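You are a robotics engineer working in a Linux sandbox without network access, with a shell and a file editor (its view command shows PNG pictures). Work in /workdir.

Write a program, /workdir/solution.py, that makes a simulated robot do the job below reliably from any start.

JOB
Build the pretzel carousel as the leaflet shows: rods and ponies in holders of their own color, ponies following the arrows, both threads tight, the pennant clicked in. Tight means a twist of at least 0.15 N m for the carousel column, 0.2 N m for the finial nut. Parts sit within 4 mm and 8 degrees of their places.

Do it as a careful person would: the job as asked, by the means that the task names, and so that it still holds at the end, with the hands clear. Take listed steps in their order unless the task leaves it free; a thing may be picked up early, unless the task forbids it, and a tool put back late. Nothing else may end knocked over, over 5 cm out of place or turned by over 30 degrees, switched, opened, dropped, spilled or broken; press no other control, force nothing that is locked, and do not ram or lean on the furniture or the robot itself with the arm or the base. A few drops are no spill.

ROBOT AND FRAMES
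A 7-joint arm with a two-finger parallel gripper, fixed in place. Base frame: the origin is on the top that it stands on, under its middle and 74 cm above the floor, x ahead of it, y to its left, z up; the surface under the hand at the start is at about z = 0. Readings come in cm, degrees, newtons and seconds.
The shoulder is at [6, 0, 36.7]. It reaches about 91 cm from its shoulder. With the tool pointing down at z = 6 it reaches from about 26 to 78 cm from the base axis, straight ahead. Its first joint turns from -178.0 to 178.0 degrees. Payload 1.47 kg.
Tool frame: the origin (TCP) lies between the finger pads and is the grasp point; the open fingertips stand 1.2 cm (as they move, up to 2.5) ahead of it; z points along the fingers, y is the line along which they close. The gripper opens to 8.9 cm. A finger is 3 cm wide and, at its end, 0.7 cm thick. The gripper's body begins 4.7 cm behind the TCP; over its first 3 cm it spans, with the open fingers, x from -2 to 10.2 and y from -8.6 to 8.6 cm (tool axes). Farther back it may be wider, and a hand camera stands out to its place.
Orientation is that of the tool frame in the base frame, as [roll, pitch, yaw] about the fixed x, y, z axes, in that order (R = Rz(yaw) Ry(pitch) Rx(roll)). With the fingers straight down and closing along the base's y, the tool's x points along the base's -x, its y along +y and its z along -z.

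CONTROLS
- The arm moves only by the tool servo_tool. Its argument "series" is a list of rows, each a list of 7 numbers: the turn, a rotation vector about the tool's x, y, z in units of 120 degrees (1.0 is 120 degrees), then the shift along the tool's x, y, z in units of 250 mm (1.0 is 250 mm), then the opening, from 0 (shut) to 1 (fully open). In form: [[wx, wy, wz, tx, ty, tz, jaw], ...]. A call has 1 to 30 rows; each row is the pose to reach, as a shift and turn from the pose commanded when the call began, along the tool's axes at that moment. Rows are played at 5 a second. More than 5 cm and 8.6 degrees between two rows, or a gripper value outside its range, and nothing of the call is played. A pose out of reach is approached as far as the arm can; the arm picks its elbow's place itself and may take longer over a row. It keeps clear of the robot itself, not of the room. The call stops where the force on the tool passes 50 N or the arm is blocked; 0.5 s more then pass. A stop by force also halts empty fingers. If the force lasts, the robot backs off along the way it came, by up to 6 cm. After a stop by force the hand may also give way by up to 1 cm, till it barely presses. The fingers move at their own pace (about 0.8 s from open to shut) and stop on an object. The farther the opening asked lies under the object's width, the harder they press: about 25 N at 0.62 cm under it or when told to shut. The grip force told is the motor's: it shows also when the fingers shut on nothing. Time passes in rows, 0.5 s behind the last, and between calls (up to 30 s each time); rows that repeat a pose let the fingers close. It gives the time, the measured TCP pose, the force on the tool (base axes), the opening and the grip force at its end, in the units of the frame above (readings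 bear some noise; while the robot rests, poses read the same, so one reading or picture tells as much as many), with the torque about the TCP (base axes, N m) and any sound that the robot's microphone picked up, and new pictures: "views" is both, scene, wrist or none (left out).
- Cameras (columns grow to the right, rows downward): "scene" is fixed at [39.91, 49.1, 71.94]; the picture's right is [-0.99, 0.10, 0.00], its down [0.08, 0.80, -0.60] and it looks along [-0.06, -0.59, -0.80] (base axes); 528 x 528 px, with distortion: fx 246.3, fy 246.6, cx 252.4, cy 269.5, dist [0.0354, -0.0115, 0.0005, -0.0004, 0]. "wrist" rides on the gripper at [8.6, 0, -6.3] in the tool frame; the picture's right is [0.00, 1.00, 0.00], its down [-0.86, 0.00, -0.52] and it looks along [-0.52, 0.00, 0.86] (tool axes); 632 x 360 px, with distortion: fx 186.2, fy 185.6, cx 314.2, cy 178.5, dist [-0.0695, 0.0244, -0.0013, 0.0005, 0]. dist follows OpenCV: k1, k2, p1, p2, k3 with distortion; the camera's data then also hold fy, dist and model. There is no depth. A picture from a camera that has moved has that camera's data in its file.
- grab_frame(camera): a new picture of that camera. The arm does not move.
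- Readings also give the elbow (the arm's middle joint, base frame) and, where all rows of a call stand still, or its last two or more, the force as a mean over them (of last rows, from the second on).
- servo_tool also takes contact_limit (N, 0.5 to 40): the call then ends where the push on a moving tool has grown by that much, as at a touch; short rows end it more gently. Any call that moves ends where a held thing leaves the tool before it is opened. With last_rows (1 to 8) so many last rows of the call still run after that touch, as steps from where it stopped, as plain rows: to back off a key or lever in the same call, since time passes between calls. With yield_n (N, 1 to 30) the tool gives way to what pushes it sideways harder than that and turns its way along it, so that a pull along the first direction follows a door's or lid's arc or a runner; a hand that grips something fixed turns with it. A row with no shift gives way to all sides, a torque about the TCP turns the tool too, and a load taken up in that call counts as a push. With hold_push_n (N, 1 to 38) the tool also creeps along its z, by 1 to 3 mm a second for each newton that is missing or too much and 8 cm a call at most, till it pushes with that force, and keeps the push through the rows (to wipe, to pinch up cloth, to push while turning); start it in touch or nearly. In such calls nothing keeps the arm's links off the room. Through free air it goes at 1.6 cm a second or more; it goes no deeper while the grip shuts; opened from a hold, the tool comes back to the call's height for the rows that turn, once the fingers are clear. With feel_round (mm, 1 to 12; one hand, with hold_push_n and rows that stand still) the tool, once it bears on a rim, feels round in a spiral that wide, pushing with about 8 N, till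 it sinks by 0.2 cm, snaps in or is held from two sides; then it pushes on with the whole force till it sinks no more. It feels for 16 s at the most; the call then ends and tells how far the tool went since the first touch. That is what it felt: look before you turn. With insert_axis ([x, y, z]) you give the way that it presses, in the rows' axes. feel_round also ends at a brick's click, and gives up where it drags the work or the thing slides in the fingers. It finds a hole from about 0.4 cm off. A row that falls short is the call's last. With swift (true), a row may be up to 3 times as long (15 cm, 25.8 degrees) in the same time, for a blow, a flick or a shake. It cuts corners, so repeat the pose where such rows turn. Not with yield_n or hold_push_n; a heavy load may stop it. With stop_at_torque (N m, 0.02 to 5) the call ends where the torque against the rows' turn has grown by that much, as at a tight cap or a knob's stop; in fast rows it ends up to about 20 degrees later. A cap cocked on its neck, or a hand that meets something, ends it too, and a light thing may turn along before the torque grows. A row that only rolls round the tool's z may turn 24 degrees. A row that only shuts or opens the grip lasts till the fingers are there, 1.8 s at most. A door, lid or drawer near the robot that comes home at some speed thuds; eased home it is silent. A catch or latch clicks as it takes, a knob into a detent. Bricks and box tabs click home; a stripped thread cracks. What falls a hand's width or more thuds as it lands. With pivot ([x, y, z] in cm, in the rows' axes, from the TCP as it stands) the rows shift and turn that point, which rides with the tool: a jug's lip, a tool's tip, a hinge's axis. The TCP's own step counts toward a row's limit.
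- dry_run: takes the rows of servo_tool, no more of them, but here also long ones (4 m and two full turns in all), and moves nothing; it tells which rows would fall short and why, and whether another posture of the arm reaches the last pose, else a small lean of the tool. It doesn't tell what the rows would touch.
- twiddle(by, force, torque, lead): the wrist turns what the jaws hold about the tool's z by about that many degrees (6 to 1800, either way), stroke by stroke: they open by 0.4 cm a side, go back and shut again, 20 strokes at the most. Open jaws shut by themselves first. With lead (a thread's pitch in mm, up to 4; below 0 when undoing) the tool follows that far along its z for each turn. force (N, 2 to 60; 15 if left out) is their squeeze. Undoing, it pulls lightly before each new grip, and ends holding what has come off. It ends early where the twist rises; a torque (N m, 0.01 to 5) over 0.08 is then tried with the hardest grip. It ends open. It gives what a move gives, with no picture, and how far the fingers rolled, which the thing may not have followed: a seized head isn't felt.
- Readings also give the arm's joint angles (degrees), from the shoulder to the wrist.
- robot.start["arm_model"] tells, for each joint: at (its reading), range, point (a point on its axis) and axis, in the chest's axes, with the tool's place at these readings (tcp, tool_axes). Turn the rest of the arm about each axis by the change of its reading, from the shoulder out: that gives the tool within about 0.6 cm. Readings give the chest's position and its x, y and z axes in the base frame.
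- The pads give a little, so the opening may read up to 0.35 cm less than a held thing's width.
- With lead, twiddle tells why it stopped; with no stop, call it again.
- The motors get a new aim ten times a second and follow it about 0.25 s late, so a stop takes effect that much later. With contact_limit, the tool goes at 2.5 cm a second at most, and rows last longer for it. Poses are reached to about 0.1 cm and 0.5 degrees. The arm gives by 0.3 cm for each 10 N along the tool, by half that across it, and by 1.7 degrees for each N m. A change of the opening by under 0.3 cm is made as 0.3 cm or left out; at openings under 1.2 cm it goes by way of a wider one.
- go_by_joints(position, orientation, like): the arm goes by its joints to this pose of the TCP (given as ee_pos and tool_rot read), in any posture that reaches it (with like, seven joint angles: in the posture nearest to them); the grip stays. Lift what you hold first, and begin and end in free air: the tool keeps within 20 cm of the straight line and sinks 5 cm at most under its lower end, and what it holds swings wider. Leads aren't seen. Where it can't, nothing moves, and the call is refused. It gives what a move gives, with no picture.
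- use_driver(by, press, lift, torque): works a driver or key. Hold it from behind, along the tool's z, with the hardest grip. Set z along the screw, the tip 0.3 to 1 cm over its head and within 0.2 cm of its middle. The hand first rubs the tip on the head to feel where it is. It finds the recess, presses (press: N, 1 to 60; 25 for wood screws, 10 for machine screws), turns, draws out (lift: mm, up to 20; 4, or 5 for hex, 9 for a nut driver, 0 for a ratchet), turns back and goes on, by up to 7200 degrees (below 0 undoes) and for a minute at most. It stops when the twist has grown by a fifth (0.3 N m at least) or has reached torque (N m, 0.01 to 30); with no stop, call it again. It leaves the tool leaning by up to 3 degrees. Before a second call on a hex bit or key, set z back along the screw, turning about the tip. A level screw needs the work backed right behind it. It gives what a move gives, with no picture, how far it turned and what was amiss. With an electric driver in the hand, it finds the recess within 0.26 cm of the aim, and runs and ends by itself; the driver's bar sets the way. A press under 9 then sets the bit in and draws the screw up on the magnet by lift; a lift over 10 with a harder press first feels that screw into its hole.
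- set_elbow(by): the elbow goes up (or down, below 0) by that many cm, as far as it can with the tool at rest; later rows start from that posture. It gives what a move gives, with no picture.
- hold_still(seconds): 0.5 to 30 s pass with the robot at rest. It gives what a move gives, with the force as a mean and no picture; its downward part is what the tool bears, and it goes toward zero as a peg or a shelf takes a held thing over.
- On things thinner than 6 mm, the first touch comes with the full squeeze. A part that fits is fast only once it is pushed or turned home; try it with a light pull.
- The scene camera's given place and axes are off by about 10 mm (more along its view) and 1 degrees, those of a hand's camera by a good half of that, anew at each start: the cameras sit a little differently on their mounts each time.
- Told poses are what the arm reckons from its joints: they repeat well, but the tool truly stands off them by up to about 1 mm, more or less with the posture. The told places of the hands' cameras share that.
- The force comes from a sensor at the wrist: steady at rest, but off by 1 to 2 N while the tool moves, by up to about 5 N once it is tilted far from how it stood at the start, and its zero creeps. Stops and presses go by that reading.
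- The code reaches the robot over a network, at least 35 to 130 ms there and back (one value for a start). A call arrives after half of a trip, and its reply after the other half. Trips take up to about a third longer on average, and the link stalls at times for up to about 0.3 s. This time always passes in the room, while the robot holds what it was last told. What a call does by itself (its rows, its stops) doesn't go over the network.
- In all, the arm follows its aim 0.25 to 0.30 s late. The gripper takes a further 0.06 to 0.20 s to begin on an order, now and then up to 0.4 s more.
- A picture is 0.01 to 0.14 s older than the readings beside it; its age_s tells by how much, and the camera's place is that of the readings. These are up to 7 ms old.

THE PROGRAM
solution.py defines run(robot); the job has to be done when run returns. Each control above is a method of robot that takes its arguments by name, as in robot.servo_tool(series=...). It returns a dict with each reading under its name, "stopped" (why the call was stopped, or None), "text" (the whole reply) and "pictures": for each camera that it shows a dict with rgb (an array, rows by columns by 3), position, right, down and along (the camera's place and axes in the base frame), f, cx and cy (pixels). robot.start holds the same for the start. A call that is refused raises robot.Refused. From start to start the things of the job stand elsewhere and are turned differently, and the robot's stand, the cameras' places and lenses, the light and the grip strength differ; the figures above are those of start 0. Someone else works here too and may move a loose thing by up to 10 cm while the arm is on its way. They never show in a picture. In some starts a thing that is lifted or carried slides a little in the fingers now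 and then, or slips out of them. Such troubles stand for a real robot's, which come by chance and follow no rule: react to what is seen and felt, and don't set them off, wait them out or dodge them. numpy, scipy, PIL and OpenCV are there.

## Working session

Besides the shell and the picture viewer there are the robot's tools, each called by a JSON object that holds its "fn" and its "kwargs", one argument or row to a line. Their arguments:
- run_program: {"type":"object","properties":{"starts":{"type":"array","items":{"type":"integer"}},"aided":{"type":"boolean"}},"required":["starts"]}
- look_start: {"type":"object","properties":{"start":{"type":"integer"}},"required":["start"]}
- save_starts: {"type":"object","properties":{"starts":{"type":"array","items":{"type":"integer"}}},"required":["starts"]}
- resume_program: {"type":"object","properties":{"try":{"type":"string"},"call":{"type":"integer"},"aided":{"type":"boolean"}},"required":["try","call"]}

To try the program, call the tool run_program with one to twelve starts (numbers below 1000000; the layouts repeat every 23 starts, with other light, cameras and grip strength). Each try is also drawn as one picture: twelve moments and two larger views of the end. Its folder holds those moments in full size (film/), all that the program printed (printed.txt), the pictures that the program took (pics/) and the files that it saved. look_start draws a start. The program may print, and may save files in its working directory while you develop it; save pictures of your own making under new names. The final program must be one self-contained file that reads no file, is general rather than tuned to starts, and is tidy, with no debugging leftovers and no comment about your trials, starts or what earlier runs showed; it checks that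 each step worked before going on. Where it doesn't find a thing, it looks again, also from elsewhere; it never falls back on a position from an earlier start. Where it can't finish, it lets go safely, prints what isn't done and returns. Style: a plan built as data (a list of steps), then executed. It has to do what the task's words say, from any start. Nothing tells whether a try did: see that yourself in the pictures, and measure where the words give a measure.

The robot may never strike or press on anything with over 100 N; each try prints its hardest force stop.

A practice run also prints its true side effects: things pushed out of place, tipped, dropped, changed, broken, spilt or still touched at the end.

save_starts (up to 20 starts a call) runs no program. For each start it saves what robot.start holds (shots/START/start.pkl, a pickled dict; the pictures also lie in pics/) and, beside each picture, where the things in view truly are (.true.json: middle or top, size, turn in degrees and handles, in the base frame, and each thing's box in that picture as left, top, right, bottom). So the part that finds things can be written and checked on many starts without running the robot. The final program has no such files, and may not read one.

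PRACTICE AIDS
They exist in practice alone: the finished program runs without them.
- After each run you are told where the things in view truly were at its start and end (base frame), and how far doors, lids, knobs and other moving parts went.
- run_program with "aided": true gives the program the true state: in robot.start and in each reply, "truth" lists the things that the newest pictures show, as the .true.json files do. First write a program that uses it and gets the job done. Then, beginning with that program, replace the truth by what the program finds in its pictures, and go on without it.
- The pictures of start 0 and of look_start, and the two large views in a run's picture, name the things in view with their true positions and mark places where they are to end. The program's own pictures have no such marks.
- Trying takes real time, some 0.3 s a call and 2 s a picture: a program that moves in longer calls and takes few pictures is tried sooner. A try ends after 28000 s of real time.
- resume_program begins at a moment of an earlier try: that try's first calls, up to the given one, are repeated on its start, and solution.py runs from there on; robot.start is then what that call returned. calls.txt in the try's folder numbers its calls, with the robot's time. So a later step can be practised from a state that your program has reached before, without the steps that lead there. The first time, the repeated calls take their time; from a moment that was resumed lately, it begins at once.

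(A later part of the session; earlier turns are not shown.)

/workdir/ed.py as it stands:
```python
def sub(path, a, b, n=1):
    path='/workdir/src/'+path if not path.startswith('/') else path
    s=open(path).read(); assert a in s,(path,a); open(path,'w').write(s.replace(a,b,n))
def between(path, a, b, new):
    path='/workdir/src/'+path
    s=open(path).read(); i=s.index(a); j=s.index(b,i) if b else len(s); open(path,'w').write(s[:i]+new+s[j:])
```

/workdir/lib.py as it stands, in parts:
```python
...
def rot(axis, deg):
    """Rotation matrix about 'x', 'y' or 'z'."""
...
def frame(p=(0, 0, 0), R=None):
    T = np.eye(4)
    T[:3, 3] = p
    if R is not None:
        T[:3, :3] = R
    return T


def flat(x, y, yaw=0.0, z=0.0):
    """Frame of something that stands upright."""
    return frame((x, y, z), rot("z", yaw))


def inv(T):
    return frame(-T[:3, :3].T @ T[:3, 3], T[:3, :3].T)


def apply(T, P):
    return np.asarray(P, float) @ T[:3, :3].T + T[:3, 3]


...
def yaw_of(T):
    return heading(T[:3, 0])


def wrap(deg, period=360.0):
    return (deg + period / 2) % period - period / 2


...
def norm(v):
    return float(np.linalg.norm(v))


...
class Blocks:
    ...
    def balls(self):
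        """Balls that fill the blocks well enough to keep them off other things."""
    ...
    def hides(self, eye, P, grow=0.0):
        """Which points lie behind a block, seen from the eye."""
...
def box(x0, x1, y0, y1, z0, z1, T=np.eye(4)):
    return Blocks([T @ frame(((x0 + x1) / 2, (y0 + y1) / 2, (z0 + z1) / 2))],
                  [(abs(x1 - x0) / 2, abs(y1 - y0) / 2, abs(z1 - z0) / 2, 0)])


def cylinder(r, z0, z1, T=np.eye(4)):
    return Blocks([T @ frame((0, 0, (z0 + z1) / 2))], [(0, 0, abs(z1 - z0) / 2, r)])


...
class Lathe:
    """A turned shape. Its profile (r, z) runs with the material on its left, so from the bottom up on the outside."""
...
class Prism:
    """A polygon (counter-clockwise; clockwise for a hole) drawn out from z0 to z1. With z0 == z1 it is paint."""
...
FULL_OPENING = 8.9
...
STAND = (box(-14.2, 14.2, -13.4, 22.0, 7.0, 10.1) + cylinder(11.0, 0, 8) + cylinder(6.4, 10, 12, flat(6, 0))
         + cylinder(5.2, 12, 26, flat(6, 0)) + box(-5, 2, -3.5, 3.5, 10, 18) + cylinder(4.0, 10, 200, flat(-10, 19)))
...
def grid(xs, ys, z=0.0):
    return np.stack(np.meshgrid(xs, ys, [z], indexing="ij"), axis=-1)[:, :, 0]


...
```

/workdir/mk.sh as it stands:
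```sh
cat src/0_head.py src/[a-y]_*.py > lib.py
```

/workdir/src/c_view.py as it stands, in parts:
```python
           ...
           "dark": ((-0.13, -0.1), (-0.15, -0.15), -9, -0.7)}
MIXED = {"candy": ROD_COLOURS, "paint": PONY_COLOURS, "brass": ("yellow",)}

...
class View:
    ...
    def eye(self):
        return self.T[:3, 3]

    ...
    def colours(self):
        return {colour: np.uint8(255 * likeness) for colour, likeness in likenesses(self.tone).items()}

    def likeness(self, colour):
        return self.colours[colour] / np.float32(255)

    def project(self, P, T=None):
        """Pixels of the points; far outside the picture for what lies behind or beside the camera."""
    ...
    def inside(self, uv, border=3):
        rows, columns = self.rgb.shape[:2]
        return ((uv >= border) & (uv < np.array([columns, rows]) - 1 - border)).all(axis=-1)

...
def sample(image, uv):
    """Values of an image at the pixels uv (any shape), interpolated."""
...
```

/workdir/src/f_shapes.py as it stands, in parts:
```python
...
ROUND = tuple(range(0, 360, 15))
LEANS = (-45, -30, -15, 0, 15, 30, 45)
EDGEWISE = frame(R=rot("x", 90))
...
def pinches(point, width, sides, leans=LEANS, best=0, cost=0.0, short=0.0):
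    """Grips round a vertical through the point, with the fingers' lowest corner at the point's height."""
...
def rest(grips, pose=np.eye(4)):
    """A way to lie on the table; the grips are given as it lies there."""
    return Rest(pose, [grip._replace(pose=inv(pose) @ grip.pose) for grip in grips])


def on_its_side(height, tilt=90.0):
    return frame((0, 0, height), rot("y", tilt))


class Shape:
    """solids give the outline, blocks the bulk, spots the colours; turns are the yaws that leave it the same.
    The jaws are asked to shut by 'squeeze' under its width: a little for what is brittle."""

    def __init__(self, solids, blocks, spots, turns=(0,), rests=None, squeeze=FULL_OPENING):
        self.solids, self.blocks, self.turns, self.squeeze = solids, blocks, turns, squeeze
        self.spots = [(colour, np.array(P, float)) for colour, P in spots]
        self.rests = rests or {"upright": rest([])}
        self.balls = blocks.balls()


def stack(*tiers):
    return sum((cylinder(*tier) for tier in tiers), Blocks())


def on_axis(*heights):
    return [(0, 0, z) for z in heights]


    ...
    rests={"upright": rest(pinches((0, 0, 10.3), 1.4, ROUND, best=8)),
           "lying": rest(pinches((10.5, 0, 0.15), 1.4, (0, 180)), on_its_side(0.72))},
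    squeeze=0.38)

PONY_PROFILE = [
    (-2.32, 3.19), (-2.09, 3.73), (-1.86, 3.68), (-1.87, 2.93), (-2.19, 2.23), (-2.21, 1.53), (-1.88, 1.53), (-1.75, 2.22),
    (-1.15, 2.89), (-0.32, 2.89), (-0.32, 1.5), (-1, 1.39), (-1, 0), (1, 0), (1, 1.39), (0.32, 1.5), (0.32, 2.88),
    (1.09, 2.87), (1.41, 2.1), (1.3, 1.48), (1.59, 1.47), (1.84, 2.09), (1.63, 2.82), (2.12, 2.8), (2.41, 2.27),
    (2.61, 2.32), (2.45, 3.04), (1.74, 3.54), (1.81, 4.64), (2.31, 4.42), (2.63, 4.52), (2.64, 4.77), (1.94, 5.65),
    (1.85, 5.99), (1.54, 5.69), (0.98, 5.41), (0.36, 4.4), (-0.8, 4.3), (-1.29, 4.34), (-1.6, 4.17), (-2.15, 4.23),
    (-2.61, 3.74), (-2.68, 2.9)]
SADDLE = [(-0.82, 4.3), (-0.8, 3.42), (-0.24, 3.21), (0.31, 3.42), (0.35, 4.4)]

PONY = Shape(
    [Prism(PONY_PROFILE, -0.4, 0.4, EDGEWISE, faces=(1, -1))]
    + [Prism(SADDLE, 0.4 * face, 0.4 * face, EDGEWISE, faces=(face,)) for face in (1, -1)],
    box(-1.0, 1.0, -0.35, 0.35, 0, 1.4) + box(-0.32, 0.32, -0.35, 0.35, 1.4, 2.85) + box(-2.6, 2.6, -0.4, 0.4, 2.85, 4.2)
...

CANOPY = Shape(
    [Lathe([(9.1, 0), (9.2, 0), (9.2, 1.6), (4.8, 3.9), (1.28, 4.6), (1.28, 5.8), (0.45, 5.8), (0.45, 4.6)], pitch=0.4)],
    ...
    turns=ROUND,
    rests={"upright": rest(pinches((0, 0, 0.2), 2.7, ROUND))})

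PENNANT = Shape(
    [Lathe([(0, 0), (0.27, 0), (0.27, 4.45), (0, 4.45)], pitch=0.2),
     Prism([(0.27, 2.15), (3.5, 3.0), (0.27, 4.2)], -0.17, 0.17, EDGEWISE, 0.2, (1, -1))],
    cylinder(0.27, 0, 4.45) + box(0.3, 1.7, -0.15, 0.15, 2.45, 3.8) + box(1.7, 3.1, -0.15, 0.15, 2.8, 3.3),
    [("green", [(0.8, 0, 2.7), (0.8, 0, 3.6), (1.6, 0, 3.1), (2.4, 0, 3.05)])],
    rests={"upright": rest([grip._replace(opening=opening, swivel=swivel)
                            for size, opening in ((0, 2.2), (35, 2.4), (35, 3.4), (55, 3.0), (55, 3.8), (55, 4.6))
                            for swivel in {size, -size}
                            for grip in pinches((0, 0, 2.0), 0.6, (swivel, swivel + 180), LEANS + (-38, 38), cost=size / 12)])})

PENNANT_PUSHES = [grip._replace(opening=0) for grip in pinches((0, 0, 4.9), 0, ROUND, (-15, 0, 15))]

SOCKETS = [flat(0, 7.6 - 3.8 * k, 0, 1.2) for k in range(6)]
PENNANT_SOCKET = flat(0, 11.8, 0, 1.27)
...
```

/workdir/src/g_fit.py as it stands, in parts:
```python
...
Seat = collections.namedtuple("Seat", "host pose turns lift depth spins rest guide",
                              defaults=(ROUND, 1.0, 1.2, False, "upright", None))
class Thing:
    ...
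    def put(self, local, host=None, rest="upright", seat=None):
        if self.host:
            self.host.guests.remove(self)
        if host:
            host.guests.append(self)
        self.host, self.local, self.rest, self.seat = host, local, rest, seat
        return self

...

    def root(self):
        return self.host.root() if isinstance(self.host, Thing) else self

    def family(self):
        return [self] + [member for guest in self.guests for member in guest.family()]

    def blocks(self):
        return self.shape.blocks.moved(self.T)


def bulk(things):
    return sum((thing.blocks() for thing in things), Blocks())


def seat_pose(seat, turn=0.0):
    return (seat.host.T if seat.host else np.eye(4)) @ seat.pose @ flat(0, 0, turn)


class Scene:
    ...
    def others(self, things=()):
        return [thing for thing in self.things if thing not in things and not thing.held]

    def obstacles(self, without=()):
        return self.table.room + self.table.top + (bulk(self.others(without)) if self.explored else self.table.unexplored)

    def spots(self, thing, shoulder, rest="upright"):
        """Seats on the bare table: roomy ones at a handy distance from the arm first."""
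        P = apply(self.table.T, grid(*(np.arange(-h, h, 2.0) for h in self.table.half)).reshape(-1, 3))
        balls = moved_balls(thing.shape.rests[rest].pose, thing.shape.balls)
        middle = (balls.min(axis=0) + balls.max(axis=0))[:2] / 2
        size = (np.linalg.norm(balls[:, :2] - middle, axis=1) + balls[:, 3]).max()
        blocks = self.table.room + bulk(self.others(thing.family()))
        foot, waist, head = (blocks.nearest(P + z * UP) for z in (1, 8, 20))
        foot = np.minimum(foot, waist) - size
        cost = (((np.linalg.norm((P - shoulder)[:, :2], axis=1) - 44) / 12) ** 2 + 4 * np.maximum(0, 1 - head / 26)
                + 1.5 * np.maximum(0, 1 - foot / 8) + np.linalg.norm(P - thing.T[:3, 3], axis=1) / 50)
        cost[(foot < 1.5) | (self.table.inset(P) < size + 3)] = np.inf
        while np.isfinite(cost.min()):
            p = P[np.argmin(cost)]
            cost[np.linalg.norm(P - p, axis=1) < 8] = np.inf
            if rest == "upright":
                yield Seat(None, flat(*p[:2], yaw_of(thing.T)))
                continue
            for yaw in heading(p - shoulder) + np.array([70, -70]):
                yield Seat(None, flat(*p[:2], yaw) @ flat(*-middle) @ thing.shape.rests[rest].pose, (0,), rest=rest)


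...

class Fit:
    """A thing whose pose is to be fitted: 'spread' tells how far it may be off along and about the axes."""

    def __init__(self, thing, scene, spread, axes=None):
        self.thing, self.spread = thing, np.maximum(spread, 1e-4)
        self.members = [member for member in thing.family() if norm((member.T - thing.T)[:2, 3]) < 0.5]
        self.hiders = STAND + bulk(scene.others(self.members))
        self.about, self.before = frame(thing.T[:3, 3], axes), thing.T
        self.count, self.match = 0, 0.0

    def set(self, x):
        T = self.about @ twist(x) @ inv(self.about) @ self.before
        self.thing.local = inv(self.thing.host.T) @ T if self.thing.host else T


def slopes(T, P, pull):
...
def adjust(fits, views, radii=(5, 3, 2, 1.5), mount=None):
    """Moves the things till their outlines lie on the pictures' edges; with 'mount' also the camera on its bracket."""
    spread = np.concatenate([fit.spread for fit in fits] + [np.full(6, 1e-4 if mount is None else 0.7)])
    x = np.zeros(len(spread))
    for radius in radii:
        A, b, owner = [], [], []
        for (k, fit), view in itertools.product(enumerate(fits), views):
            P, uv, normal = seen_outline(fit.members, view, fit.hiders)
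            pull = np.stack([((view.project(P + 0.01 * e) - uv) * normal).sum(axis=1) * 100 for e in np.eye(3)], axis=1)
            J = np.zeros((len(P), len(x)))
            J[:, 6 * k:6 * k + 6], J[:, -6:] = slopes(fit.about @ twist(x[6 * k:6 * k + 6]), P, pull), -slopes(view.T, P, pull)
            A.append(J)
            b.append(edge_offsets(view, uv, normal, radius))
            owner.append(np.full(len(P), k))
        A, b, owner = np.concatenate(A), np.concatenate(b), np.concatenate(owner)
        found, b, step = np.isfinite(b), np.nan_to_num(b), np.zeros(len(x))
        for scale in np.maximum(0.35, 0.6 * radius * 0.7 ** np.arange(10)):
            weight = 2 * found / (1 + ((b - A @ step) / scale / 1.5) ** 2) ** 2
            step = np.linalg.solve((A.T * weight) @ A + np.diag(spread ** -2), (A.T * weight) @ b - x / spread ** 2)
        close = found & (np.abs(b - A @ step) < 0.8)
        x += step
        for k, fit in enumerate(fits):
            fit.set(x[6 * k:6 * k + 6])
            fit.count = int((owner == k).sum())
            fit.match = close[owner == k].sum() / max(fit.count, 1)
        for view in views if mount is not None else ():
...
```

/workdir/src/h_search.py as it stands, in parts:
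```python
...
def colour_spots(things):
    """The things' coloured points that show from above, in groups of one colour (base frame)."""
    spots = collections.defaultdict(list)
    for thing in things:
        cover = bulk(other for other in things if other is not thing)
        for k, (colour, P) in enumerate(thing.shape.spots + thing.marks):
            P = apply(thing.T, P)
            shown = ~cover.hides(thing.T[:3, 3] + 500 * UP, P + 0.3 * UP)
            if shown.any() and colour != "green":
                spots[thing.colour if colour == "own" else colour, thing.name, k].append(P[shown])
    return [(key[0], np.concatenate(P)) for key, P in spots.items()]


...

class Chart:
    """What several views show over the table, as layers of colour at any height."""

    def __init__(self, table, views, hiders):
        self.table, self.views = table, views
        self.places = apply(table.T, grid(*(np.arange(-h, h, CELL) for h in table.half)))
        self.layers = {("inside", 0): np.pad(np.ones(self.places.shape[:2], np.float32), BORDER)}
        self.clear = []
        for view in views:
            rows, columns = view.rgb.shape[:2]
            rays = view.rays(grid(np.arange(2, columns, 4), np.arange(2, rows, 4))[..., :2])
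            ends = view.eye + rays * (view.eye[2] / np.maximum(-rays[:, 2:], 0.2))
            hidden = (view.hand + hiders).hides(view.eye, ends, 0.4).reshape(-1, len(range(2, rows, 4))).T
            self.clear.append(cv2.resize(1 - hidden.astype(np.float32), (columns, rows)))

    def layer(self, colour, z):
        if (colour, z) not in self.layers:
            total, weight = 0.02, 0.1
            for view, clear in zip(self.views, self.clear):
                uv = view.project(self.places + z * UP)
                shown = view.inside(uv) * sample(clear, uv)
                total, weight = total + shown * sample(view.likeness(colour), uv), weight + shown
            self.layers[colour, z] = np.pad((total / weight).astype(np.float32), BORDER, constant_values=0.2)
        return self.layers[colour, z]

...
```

View /workdir/v/a.png

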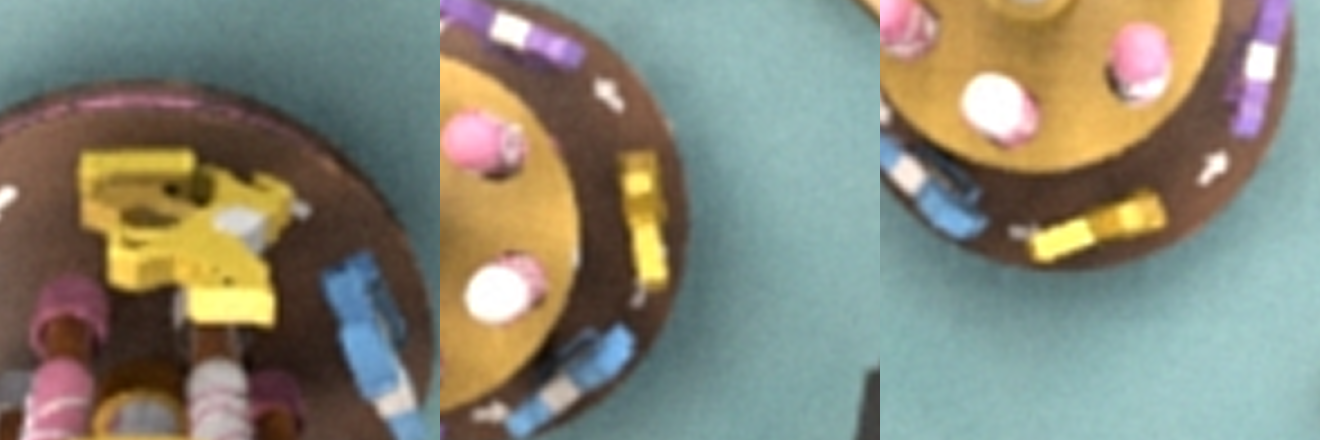

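```bash
cd /workdir && cp -r src /tmp/src_032 && python - <<'E'
from ed import *
f='f_shapes.py'
between(f,'class Shape:','def stack','''class Shape:
    """solids give the outline, blocks the bulk, spots the colours seen from afar and body those seen from close by;
    turns are the yaws that leave it the same. The jaws shut by 'squeeze' under its width: a little for what is brittle."""

    def __init__(self, solids, blocks, spots, turns=(0,), rests=None, squeeze=FULL_OPENING, body=None):
        self.solids, self.blocks, self.turns, self.squeeze = solids, blocks, turns, squeeze
        self.spots, self.body = ([(colour, np.array(P, float)) for colour, P in groups] for groups in (spots, body or spots))
        self.rests = rests or {"upright": rest([])}
        self.balls = blocks.balls()


''')
sub(f,'''           "lying": rest(pinches((10.5, 0, 0.15), 1.4, (0, 180)), on_its_side(0.72))},
    squeeze=0.38)''','''           "lying": rest([grip for along, height, cost in ((10.5, 0.15, 0), (10.5, 0.45, 1), (8.5, 0.15, 3), (6, 0.15, 5))
                          for grip in pinches((along, 0, height), 1.4, (0, 180), cost=cost)], on_its_side(0.72))},
    squeeze=0.38,
    body=[("own", on_axis(3.8, 5.5, 7, 8.5, 10, 11.9)), ("baked", on_axis(0.5, 1.5, 2.6))])''')
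between(f,'PONY = Shape(','CANOPY = Shape(','''

def lying_pony(side):
    """The rest on one of its flanks; the fingers take it from nose to tail, the best way leaning toward its back."""
    grips = [grip for up, leans, cost in ((3.8, (-20, -15, -10, 10, 15, 20), 0), (3.3, (-45, -30, 0, 30, 45), 1))
             for height in (0.12, 0.4)
             for grip in pinches((0, side * up, height), 5.3, (90, 270), leans, cost=cost + 4 * height)]
    return rest(grips, frame((0, 0, 0.4), rot("x", -90 * side)))


PONY = Shape(
    [Prism(PONY_PROFILE, -0.4, 0.4, EDGEWISE, faces=(1, -1))]
    + [Prism(SADDLE, 0.4 * face, 0.4 * face, EDGEWISE, faces=(face,)) for face in (1, -1)],
    box(-1.0, 1.0, -0.35, 0.35, 0, 1.4) + box(-0.32, 0.32, -0.35, 0.35, 1.4, 2.85) + box(-2.6, 2.6, -0.4, 0.4, 2.85, 4.2)
    + box(0.8, 2.3, -0.4, 0.4, 4.2, 5.6) + cylinder(0.2, 4.2, 6.0),
    [("own", [(-1.4, 0, 3.6), (0.8, 0, 3.5), (1.25, 0, 4.2), (1.5, 0, 5.1)])],
    rests={"upright": rest(pinches((0, 0, 1.4), 5.3, (90, 270), LEANS + (-38, -22, 22, 38))
                           + pinches((0, 0, 1.9), 5.3, (90, 270), LEANS + (-38, -22, 22, 38), cost=0.8)
                           + pinches((0, 0, 1.9), 5.3, (90, 270), (-45, -38, 12, 15, 18, 30, 38), cost=2.0, short=0.6)
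                           + pinches((0, 0, 1.9), 5.3, (90, 270), (12,), cost=3.0, short=1.2)
                           + pinches((-0.2, 0, 2.9), 0.8, (0, 180), cost=1.5)),
           "on its left": lying_pony(1), "on its right": lying_pony(-1)},
    squeeze=0.45,
    body=[("own", [(-2.35, 0, 3.7), (-1.4, 0, 3.6), (0.8, 0, 3.5), (1.25, 0, 4.2), (1.5, 0, 5.2), (2.3, 0, 4.75),
                   (-1.95, 0, 2.1), (1.6, 0, 2.1), (0, 0, 2.2), (-0.65, 0, 0.5), (0.65, 0, 0.5)])])

''')
sub(f,'(0.35, 4.4)]\n\n\n\ndef','(0.35, 4.4)]\n\n\ndef') if '(0.35, 4.4)]\n\n\n\ndef' in open('src/'+f).read() else None
sub(f,'''    rests={"upright": rest(pinches((0, 0, 0.2), 2.7, ROUND))})''','''    rests={"upright": rest(pinches((0, 0, 0.2), 2.7, ROUND)),
           "lying": rest(pinches((2.1, 0, 0.12), 2.7, (0, 180), (-45, 45)), on_its_side(1.38))})''')
between(f,'PENNANT = Shape(','PENNANT_PUSHES','''PENNANT = Shape(
    [Lathe([(0, 0), (0.27, 0), (0.27, 4.45), (0, 4.45)], pitch=0.2),
     Prism([(0.27, 2.15), (3.5, 3.0), (0.27, 4.2)], -0.17, 0.17, EDGEWISE, 0.2, (1, -1))],
    cylinder(0.27, 0, 4.45) + box(0.3, 1.7, -0.15, 0.15, 2.45, 3.8) + box(1.7, 3.1, -0.15, 0.15, 2.8, 3.3),
    [("green", [(0.6, 0, 2.6), (0.6, 0, 3.7), (1.6, 0, 3.1), (2.6, 0, 3.05)])],
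    rests={"upright": rest([grip._replace(opening=opening, swivel=swivel)
                            for size, opening in ((0, 2.2), (35, 2.4), (35, 3.4), (55, 3.0), (55, 3.8), (55, 4.6))
                            for swivel in {size, -size}
                            for grip in pinches((0, 0, 2.0), 0.6, (swivel, swivel + 180), LEANS + (-38, 38), cost=size / 12)]),
           **{name: rest(pinches((1.62, 3.0 * side, 0.1), 3.7, (90, 270)), frame((0, 0, 0.27), rot("x", -90 * side)))
              for name, side in (("on its left", 1), ("on its right", -1))}})

''')
sub('c_view.py','"brass": ("yellow",)}','"brass": ("yellow",), "baked": ("brown", "wood")}')

f='g_fit.py'
sub(f,'''    def root(self):''','''    def lay(self, T, seats=()):
        """Takes a pose in which the thing was seen: in one of the seats, or else loose and named by its nearest rest."""
        for seat in seats:
            D = inv(seat_pose(seat)) @ T
            if norm(D[:2, 3]) < 0.45 and -1 < D[2, 3] < 0.45 and D[2, 2] > math.cos(math.radians(10)):
                aligned = seat.turns is ROUND or any(abs(wrap(yaw_of(D) - turn)) < 6 for turn in seat.turns)
                return self.put(inv(seat.host.T) @ T, seat.host, "upright", seat if aligned else seat._replace())
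        spun = [T @ flat(0, 0, turn) for turn in (range(360) if self.shape.turns is ROUND else (0,))]
        name, T = max(itertools.product(self.shape.rests, spun), key=lambda way: self.shape.rests[way[0]].pose[2, :3] @ way[1][2, :3])
        on_top = T[2, 3] > self.shape.rests[name].pose[2, 3] + 0.3
        return self.put(T, None, name, Seat(None, T, lift=3.0) if on_top else None)

    def grips(self):
        """The grips for the way it lies; all that it has where it lies askew."""
        rests = self.shape.rests
        askew = rests[self.rest].pose[2, :3] @ self.T[2, :3] < math.cos(math.radians(10))
        return [grip for name in (rests if askew else [self.rest]) for grip in rests[name].grips]

    def painted(self, spots):
        """Coloured spots of its shape as (colour, points in the base frame)."""
        return [(self.colour if colour == "own" else colour, apply(self.T, P)) for colour, P in spots]

    def root(self):''')
sub(f,'''    def obstacles(self, without=()):''','''    def vacant(self, seats, thing):
        """Those of the seats that are free for a thing."""
        return [seat for seat in seats if not any(norm((other.T - seat_pose(seat))[:3, 3]) < 1
                                                  for other in self.others([thing, seat.host]))]

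    def obstacles(self, without=()):''')
sub(f,'''def spots(self, thing, shoulder, rest="upright"):''','''def spots(self, thing, shoulder, rest="upright", apart=8):''')
sub(f,'axis=1) < 8] = np.inf','axis=1) < apart] = np.inf')
between(f,'class Fit:','    def set(self, x):','''class Fit:
    """A thing whose pose is to be fitted: 'spread' tells how far it may be off along and about the axes,
    and 'focus' is a point near which the outline counts most."""

    def __init__(self, thing, scene, spread, axes=None, focus=None):
        self.thing, self.spread, self.focus = thing, np.maximum(spread, 1e-4), focus
        self.members = [member for member in thing.family() if norm((member.T - thing.T)[:2, 3]) < 0.5]
        self.hiders = STAND + bulk(scene.others(self.members))
        self.about, self.before = frame(thing.T[:3, 3], axes), thing.T
        self.count, self.match = 0, 0.0

    def weights(self, P):
        return np.ones(len(P)) if self.focus is None else 0.3 + 3 * np.exp(-((P - self.focus) ** 2).sum(axis=1) / 12)

''')
sub(f,'A, b, owner = [], [], []','A, b, heed, owner = [], [], [], []')
sub(f,'''            owner.append(np.full(len(P), k))
        A, b, owner = np.concatenate(A), np.concatenate(b), np.concatenate(owner)''','''            heed.append(fit.weights(P))
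            owner.append(np.full(len(P), k))
        A, b, heed, owner = map(np.concatenate, (A, b, heed, owner))''')
sub(f,'weight = 2 * found /','weight = 2 * heed * found /')

f='h_search.py'
sub(f,'''        for k, (colour, P) in enumerate(thing.shape.spots + thing.marks):
            P = apply(thing.T, P)
''','''        for k, (colour, P) in enumerate(thing.painted(thing.shape.spots + thing.marks)):
''')
sub(f,'''            if shown.any() and colour != "green":
                spots[thing.colour if colour == "own" else colour, thing.name, k].append(P[shown])''','''            if shown.any() and not (colour == "green" and thing.host):
                spots[colour, thing.name, k].append(P[shown])''')
sub(f,'''class Chart:''','''def clear_of(hiders, view):
    """A picture that is 1 where the view shows neither the hand nor the hiders."""
    rows, columns = view.rgb.shape[:2]
    rays = view.rays(grid(np.arange(2, columns, 4), np.arange(2, rows, 4))[..., :2])
    ends = view.eye + rays * (view.eye[2] / np.maximum(-rays[:, 2:], 0.2))
    hidden = (view.hand + hiders).hides(view.eye, ends, 0.4).reshape(-1, len(range(2, rows, 4))).T
    return cv2.resize(1 - hidden.astype(np.float32), (columns, rows))


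def tumbled_poses(thing, views, hiders, places):
    """Poses, any way up and at any of the places, that bring the thing's coloured points onto their colours."""
    clear, rng = [clear_of(hiders, view) for view in views], np.random.default_rng(0)
    middle = np.concatenate([P for _, P in thing.shape.body]).mean(axis=0)
    groups = [(P - middle, [shown * view.likeness(colour) + 0.25 * (1 - shown) for view, shown in zip(views, clear)])
              for (colour, _), (_, P) in zip(thing.painted(thing.shape.body), thing.shape.body)]

    def agreeing(P, pictures):
        pixels = (view.project(P) for view in views)
        seen = [np.where(view.inside(uv), sample(picture, uv), 0.25).mean(axis=-1) for view, picture, uv in zip(views, pictures, pixels)]
        return np.log(0.1 + np.array(seen)).mean(axis=0)

    def score(p, turns):
        spread = [p[:, None] + P @ turns.as_matrix().transpose(0, 2, 1) for P, _ in groups]
        return sum(len(P[0]) * (agreeing(P, pictures) + np.minimum(0, P[..., 2].min(axis=1))) for P, (_, pictures) in zip(spread, groups))

    seeds = places[np.argsort(-agreeing(places[:, None], groups[0][1]))[:60]]
    p, turns = rng.choice(seeds, 12000) + rng.normal(0, 0.7, (12000, 3)), Rotation.from_quat(rng.normal(size=(12000, 4)))
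    best = np.argsort(-score(p, turns))[:120]
    for scale in (0.5, 0.35, 0.25, 0.15, 0.1):
        best = np.repeat(best, 30)
        jolt = rng.normal(0, scale, (len(best), 6)) * (np.arange(len(best)) % 30 > 0)[:, None]
        p, turns = p[best] + jolt[:, :3], Rotation.from_rotvec(0.5 * jolt[:, 3:]) * turns[best]
        scores = score(p, turns)
        best = np.arange(0, len(p), 30) + scores.reshape(-1, 30).argmax(axis=1)
    poses, body = [], np.concatenate([P for _, P in thing.shape.body])
    for k in best[np.argsort(-scores[best])]:
        T = frame(p[k], turns[int(k)].as_matrix()) @ frame(-middle)
        if all(np.abs(apply(T, body) - apply(other, body)).max() > 1 for other in poses):
            poses.append(T)
    return poses[:10]


class Chart:''')
between(f,'        self.clear = []','    def layer','''        self.clear = [clear_of(hiders, view) for view in views]

''')
E
cat >> src/h_search.py <<'E'
E
sh mk.sh && python -c "import lib"; grep -n "SADDLE = " -A6 src/f_shapes.py
```

```text
111:SADDLE = [(-0.82, 4.3), (-0.8, 3.42), (-0.24, 3.21), (0.31, 3.42), (0.35, 4.4)]
112-
113-
114-def lying_pony(side):
115-    """The rest on one of its flanks; the fingers take it from nose to tail, the best way leaning toward its back."""
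116-    grips = [grip for up, leans, cost in ((3.8, (-20, -15, -10, 10, 15, 20), 0), (3.3, (-45, -30, 0, 30, 45), 1))
117-             for height in (0.12, 0.4)
```

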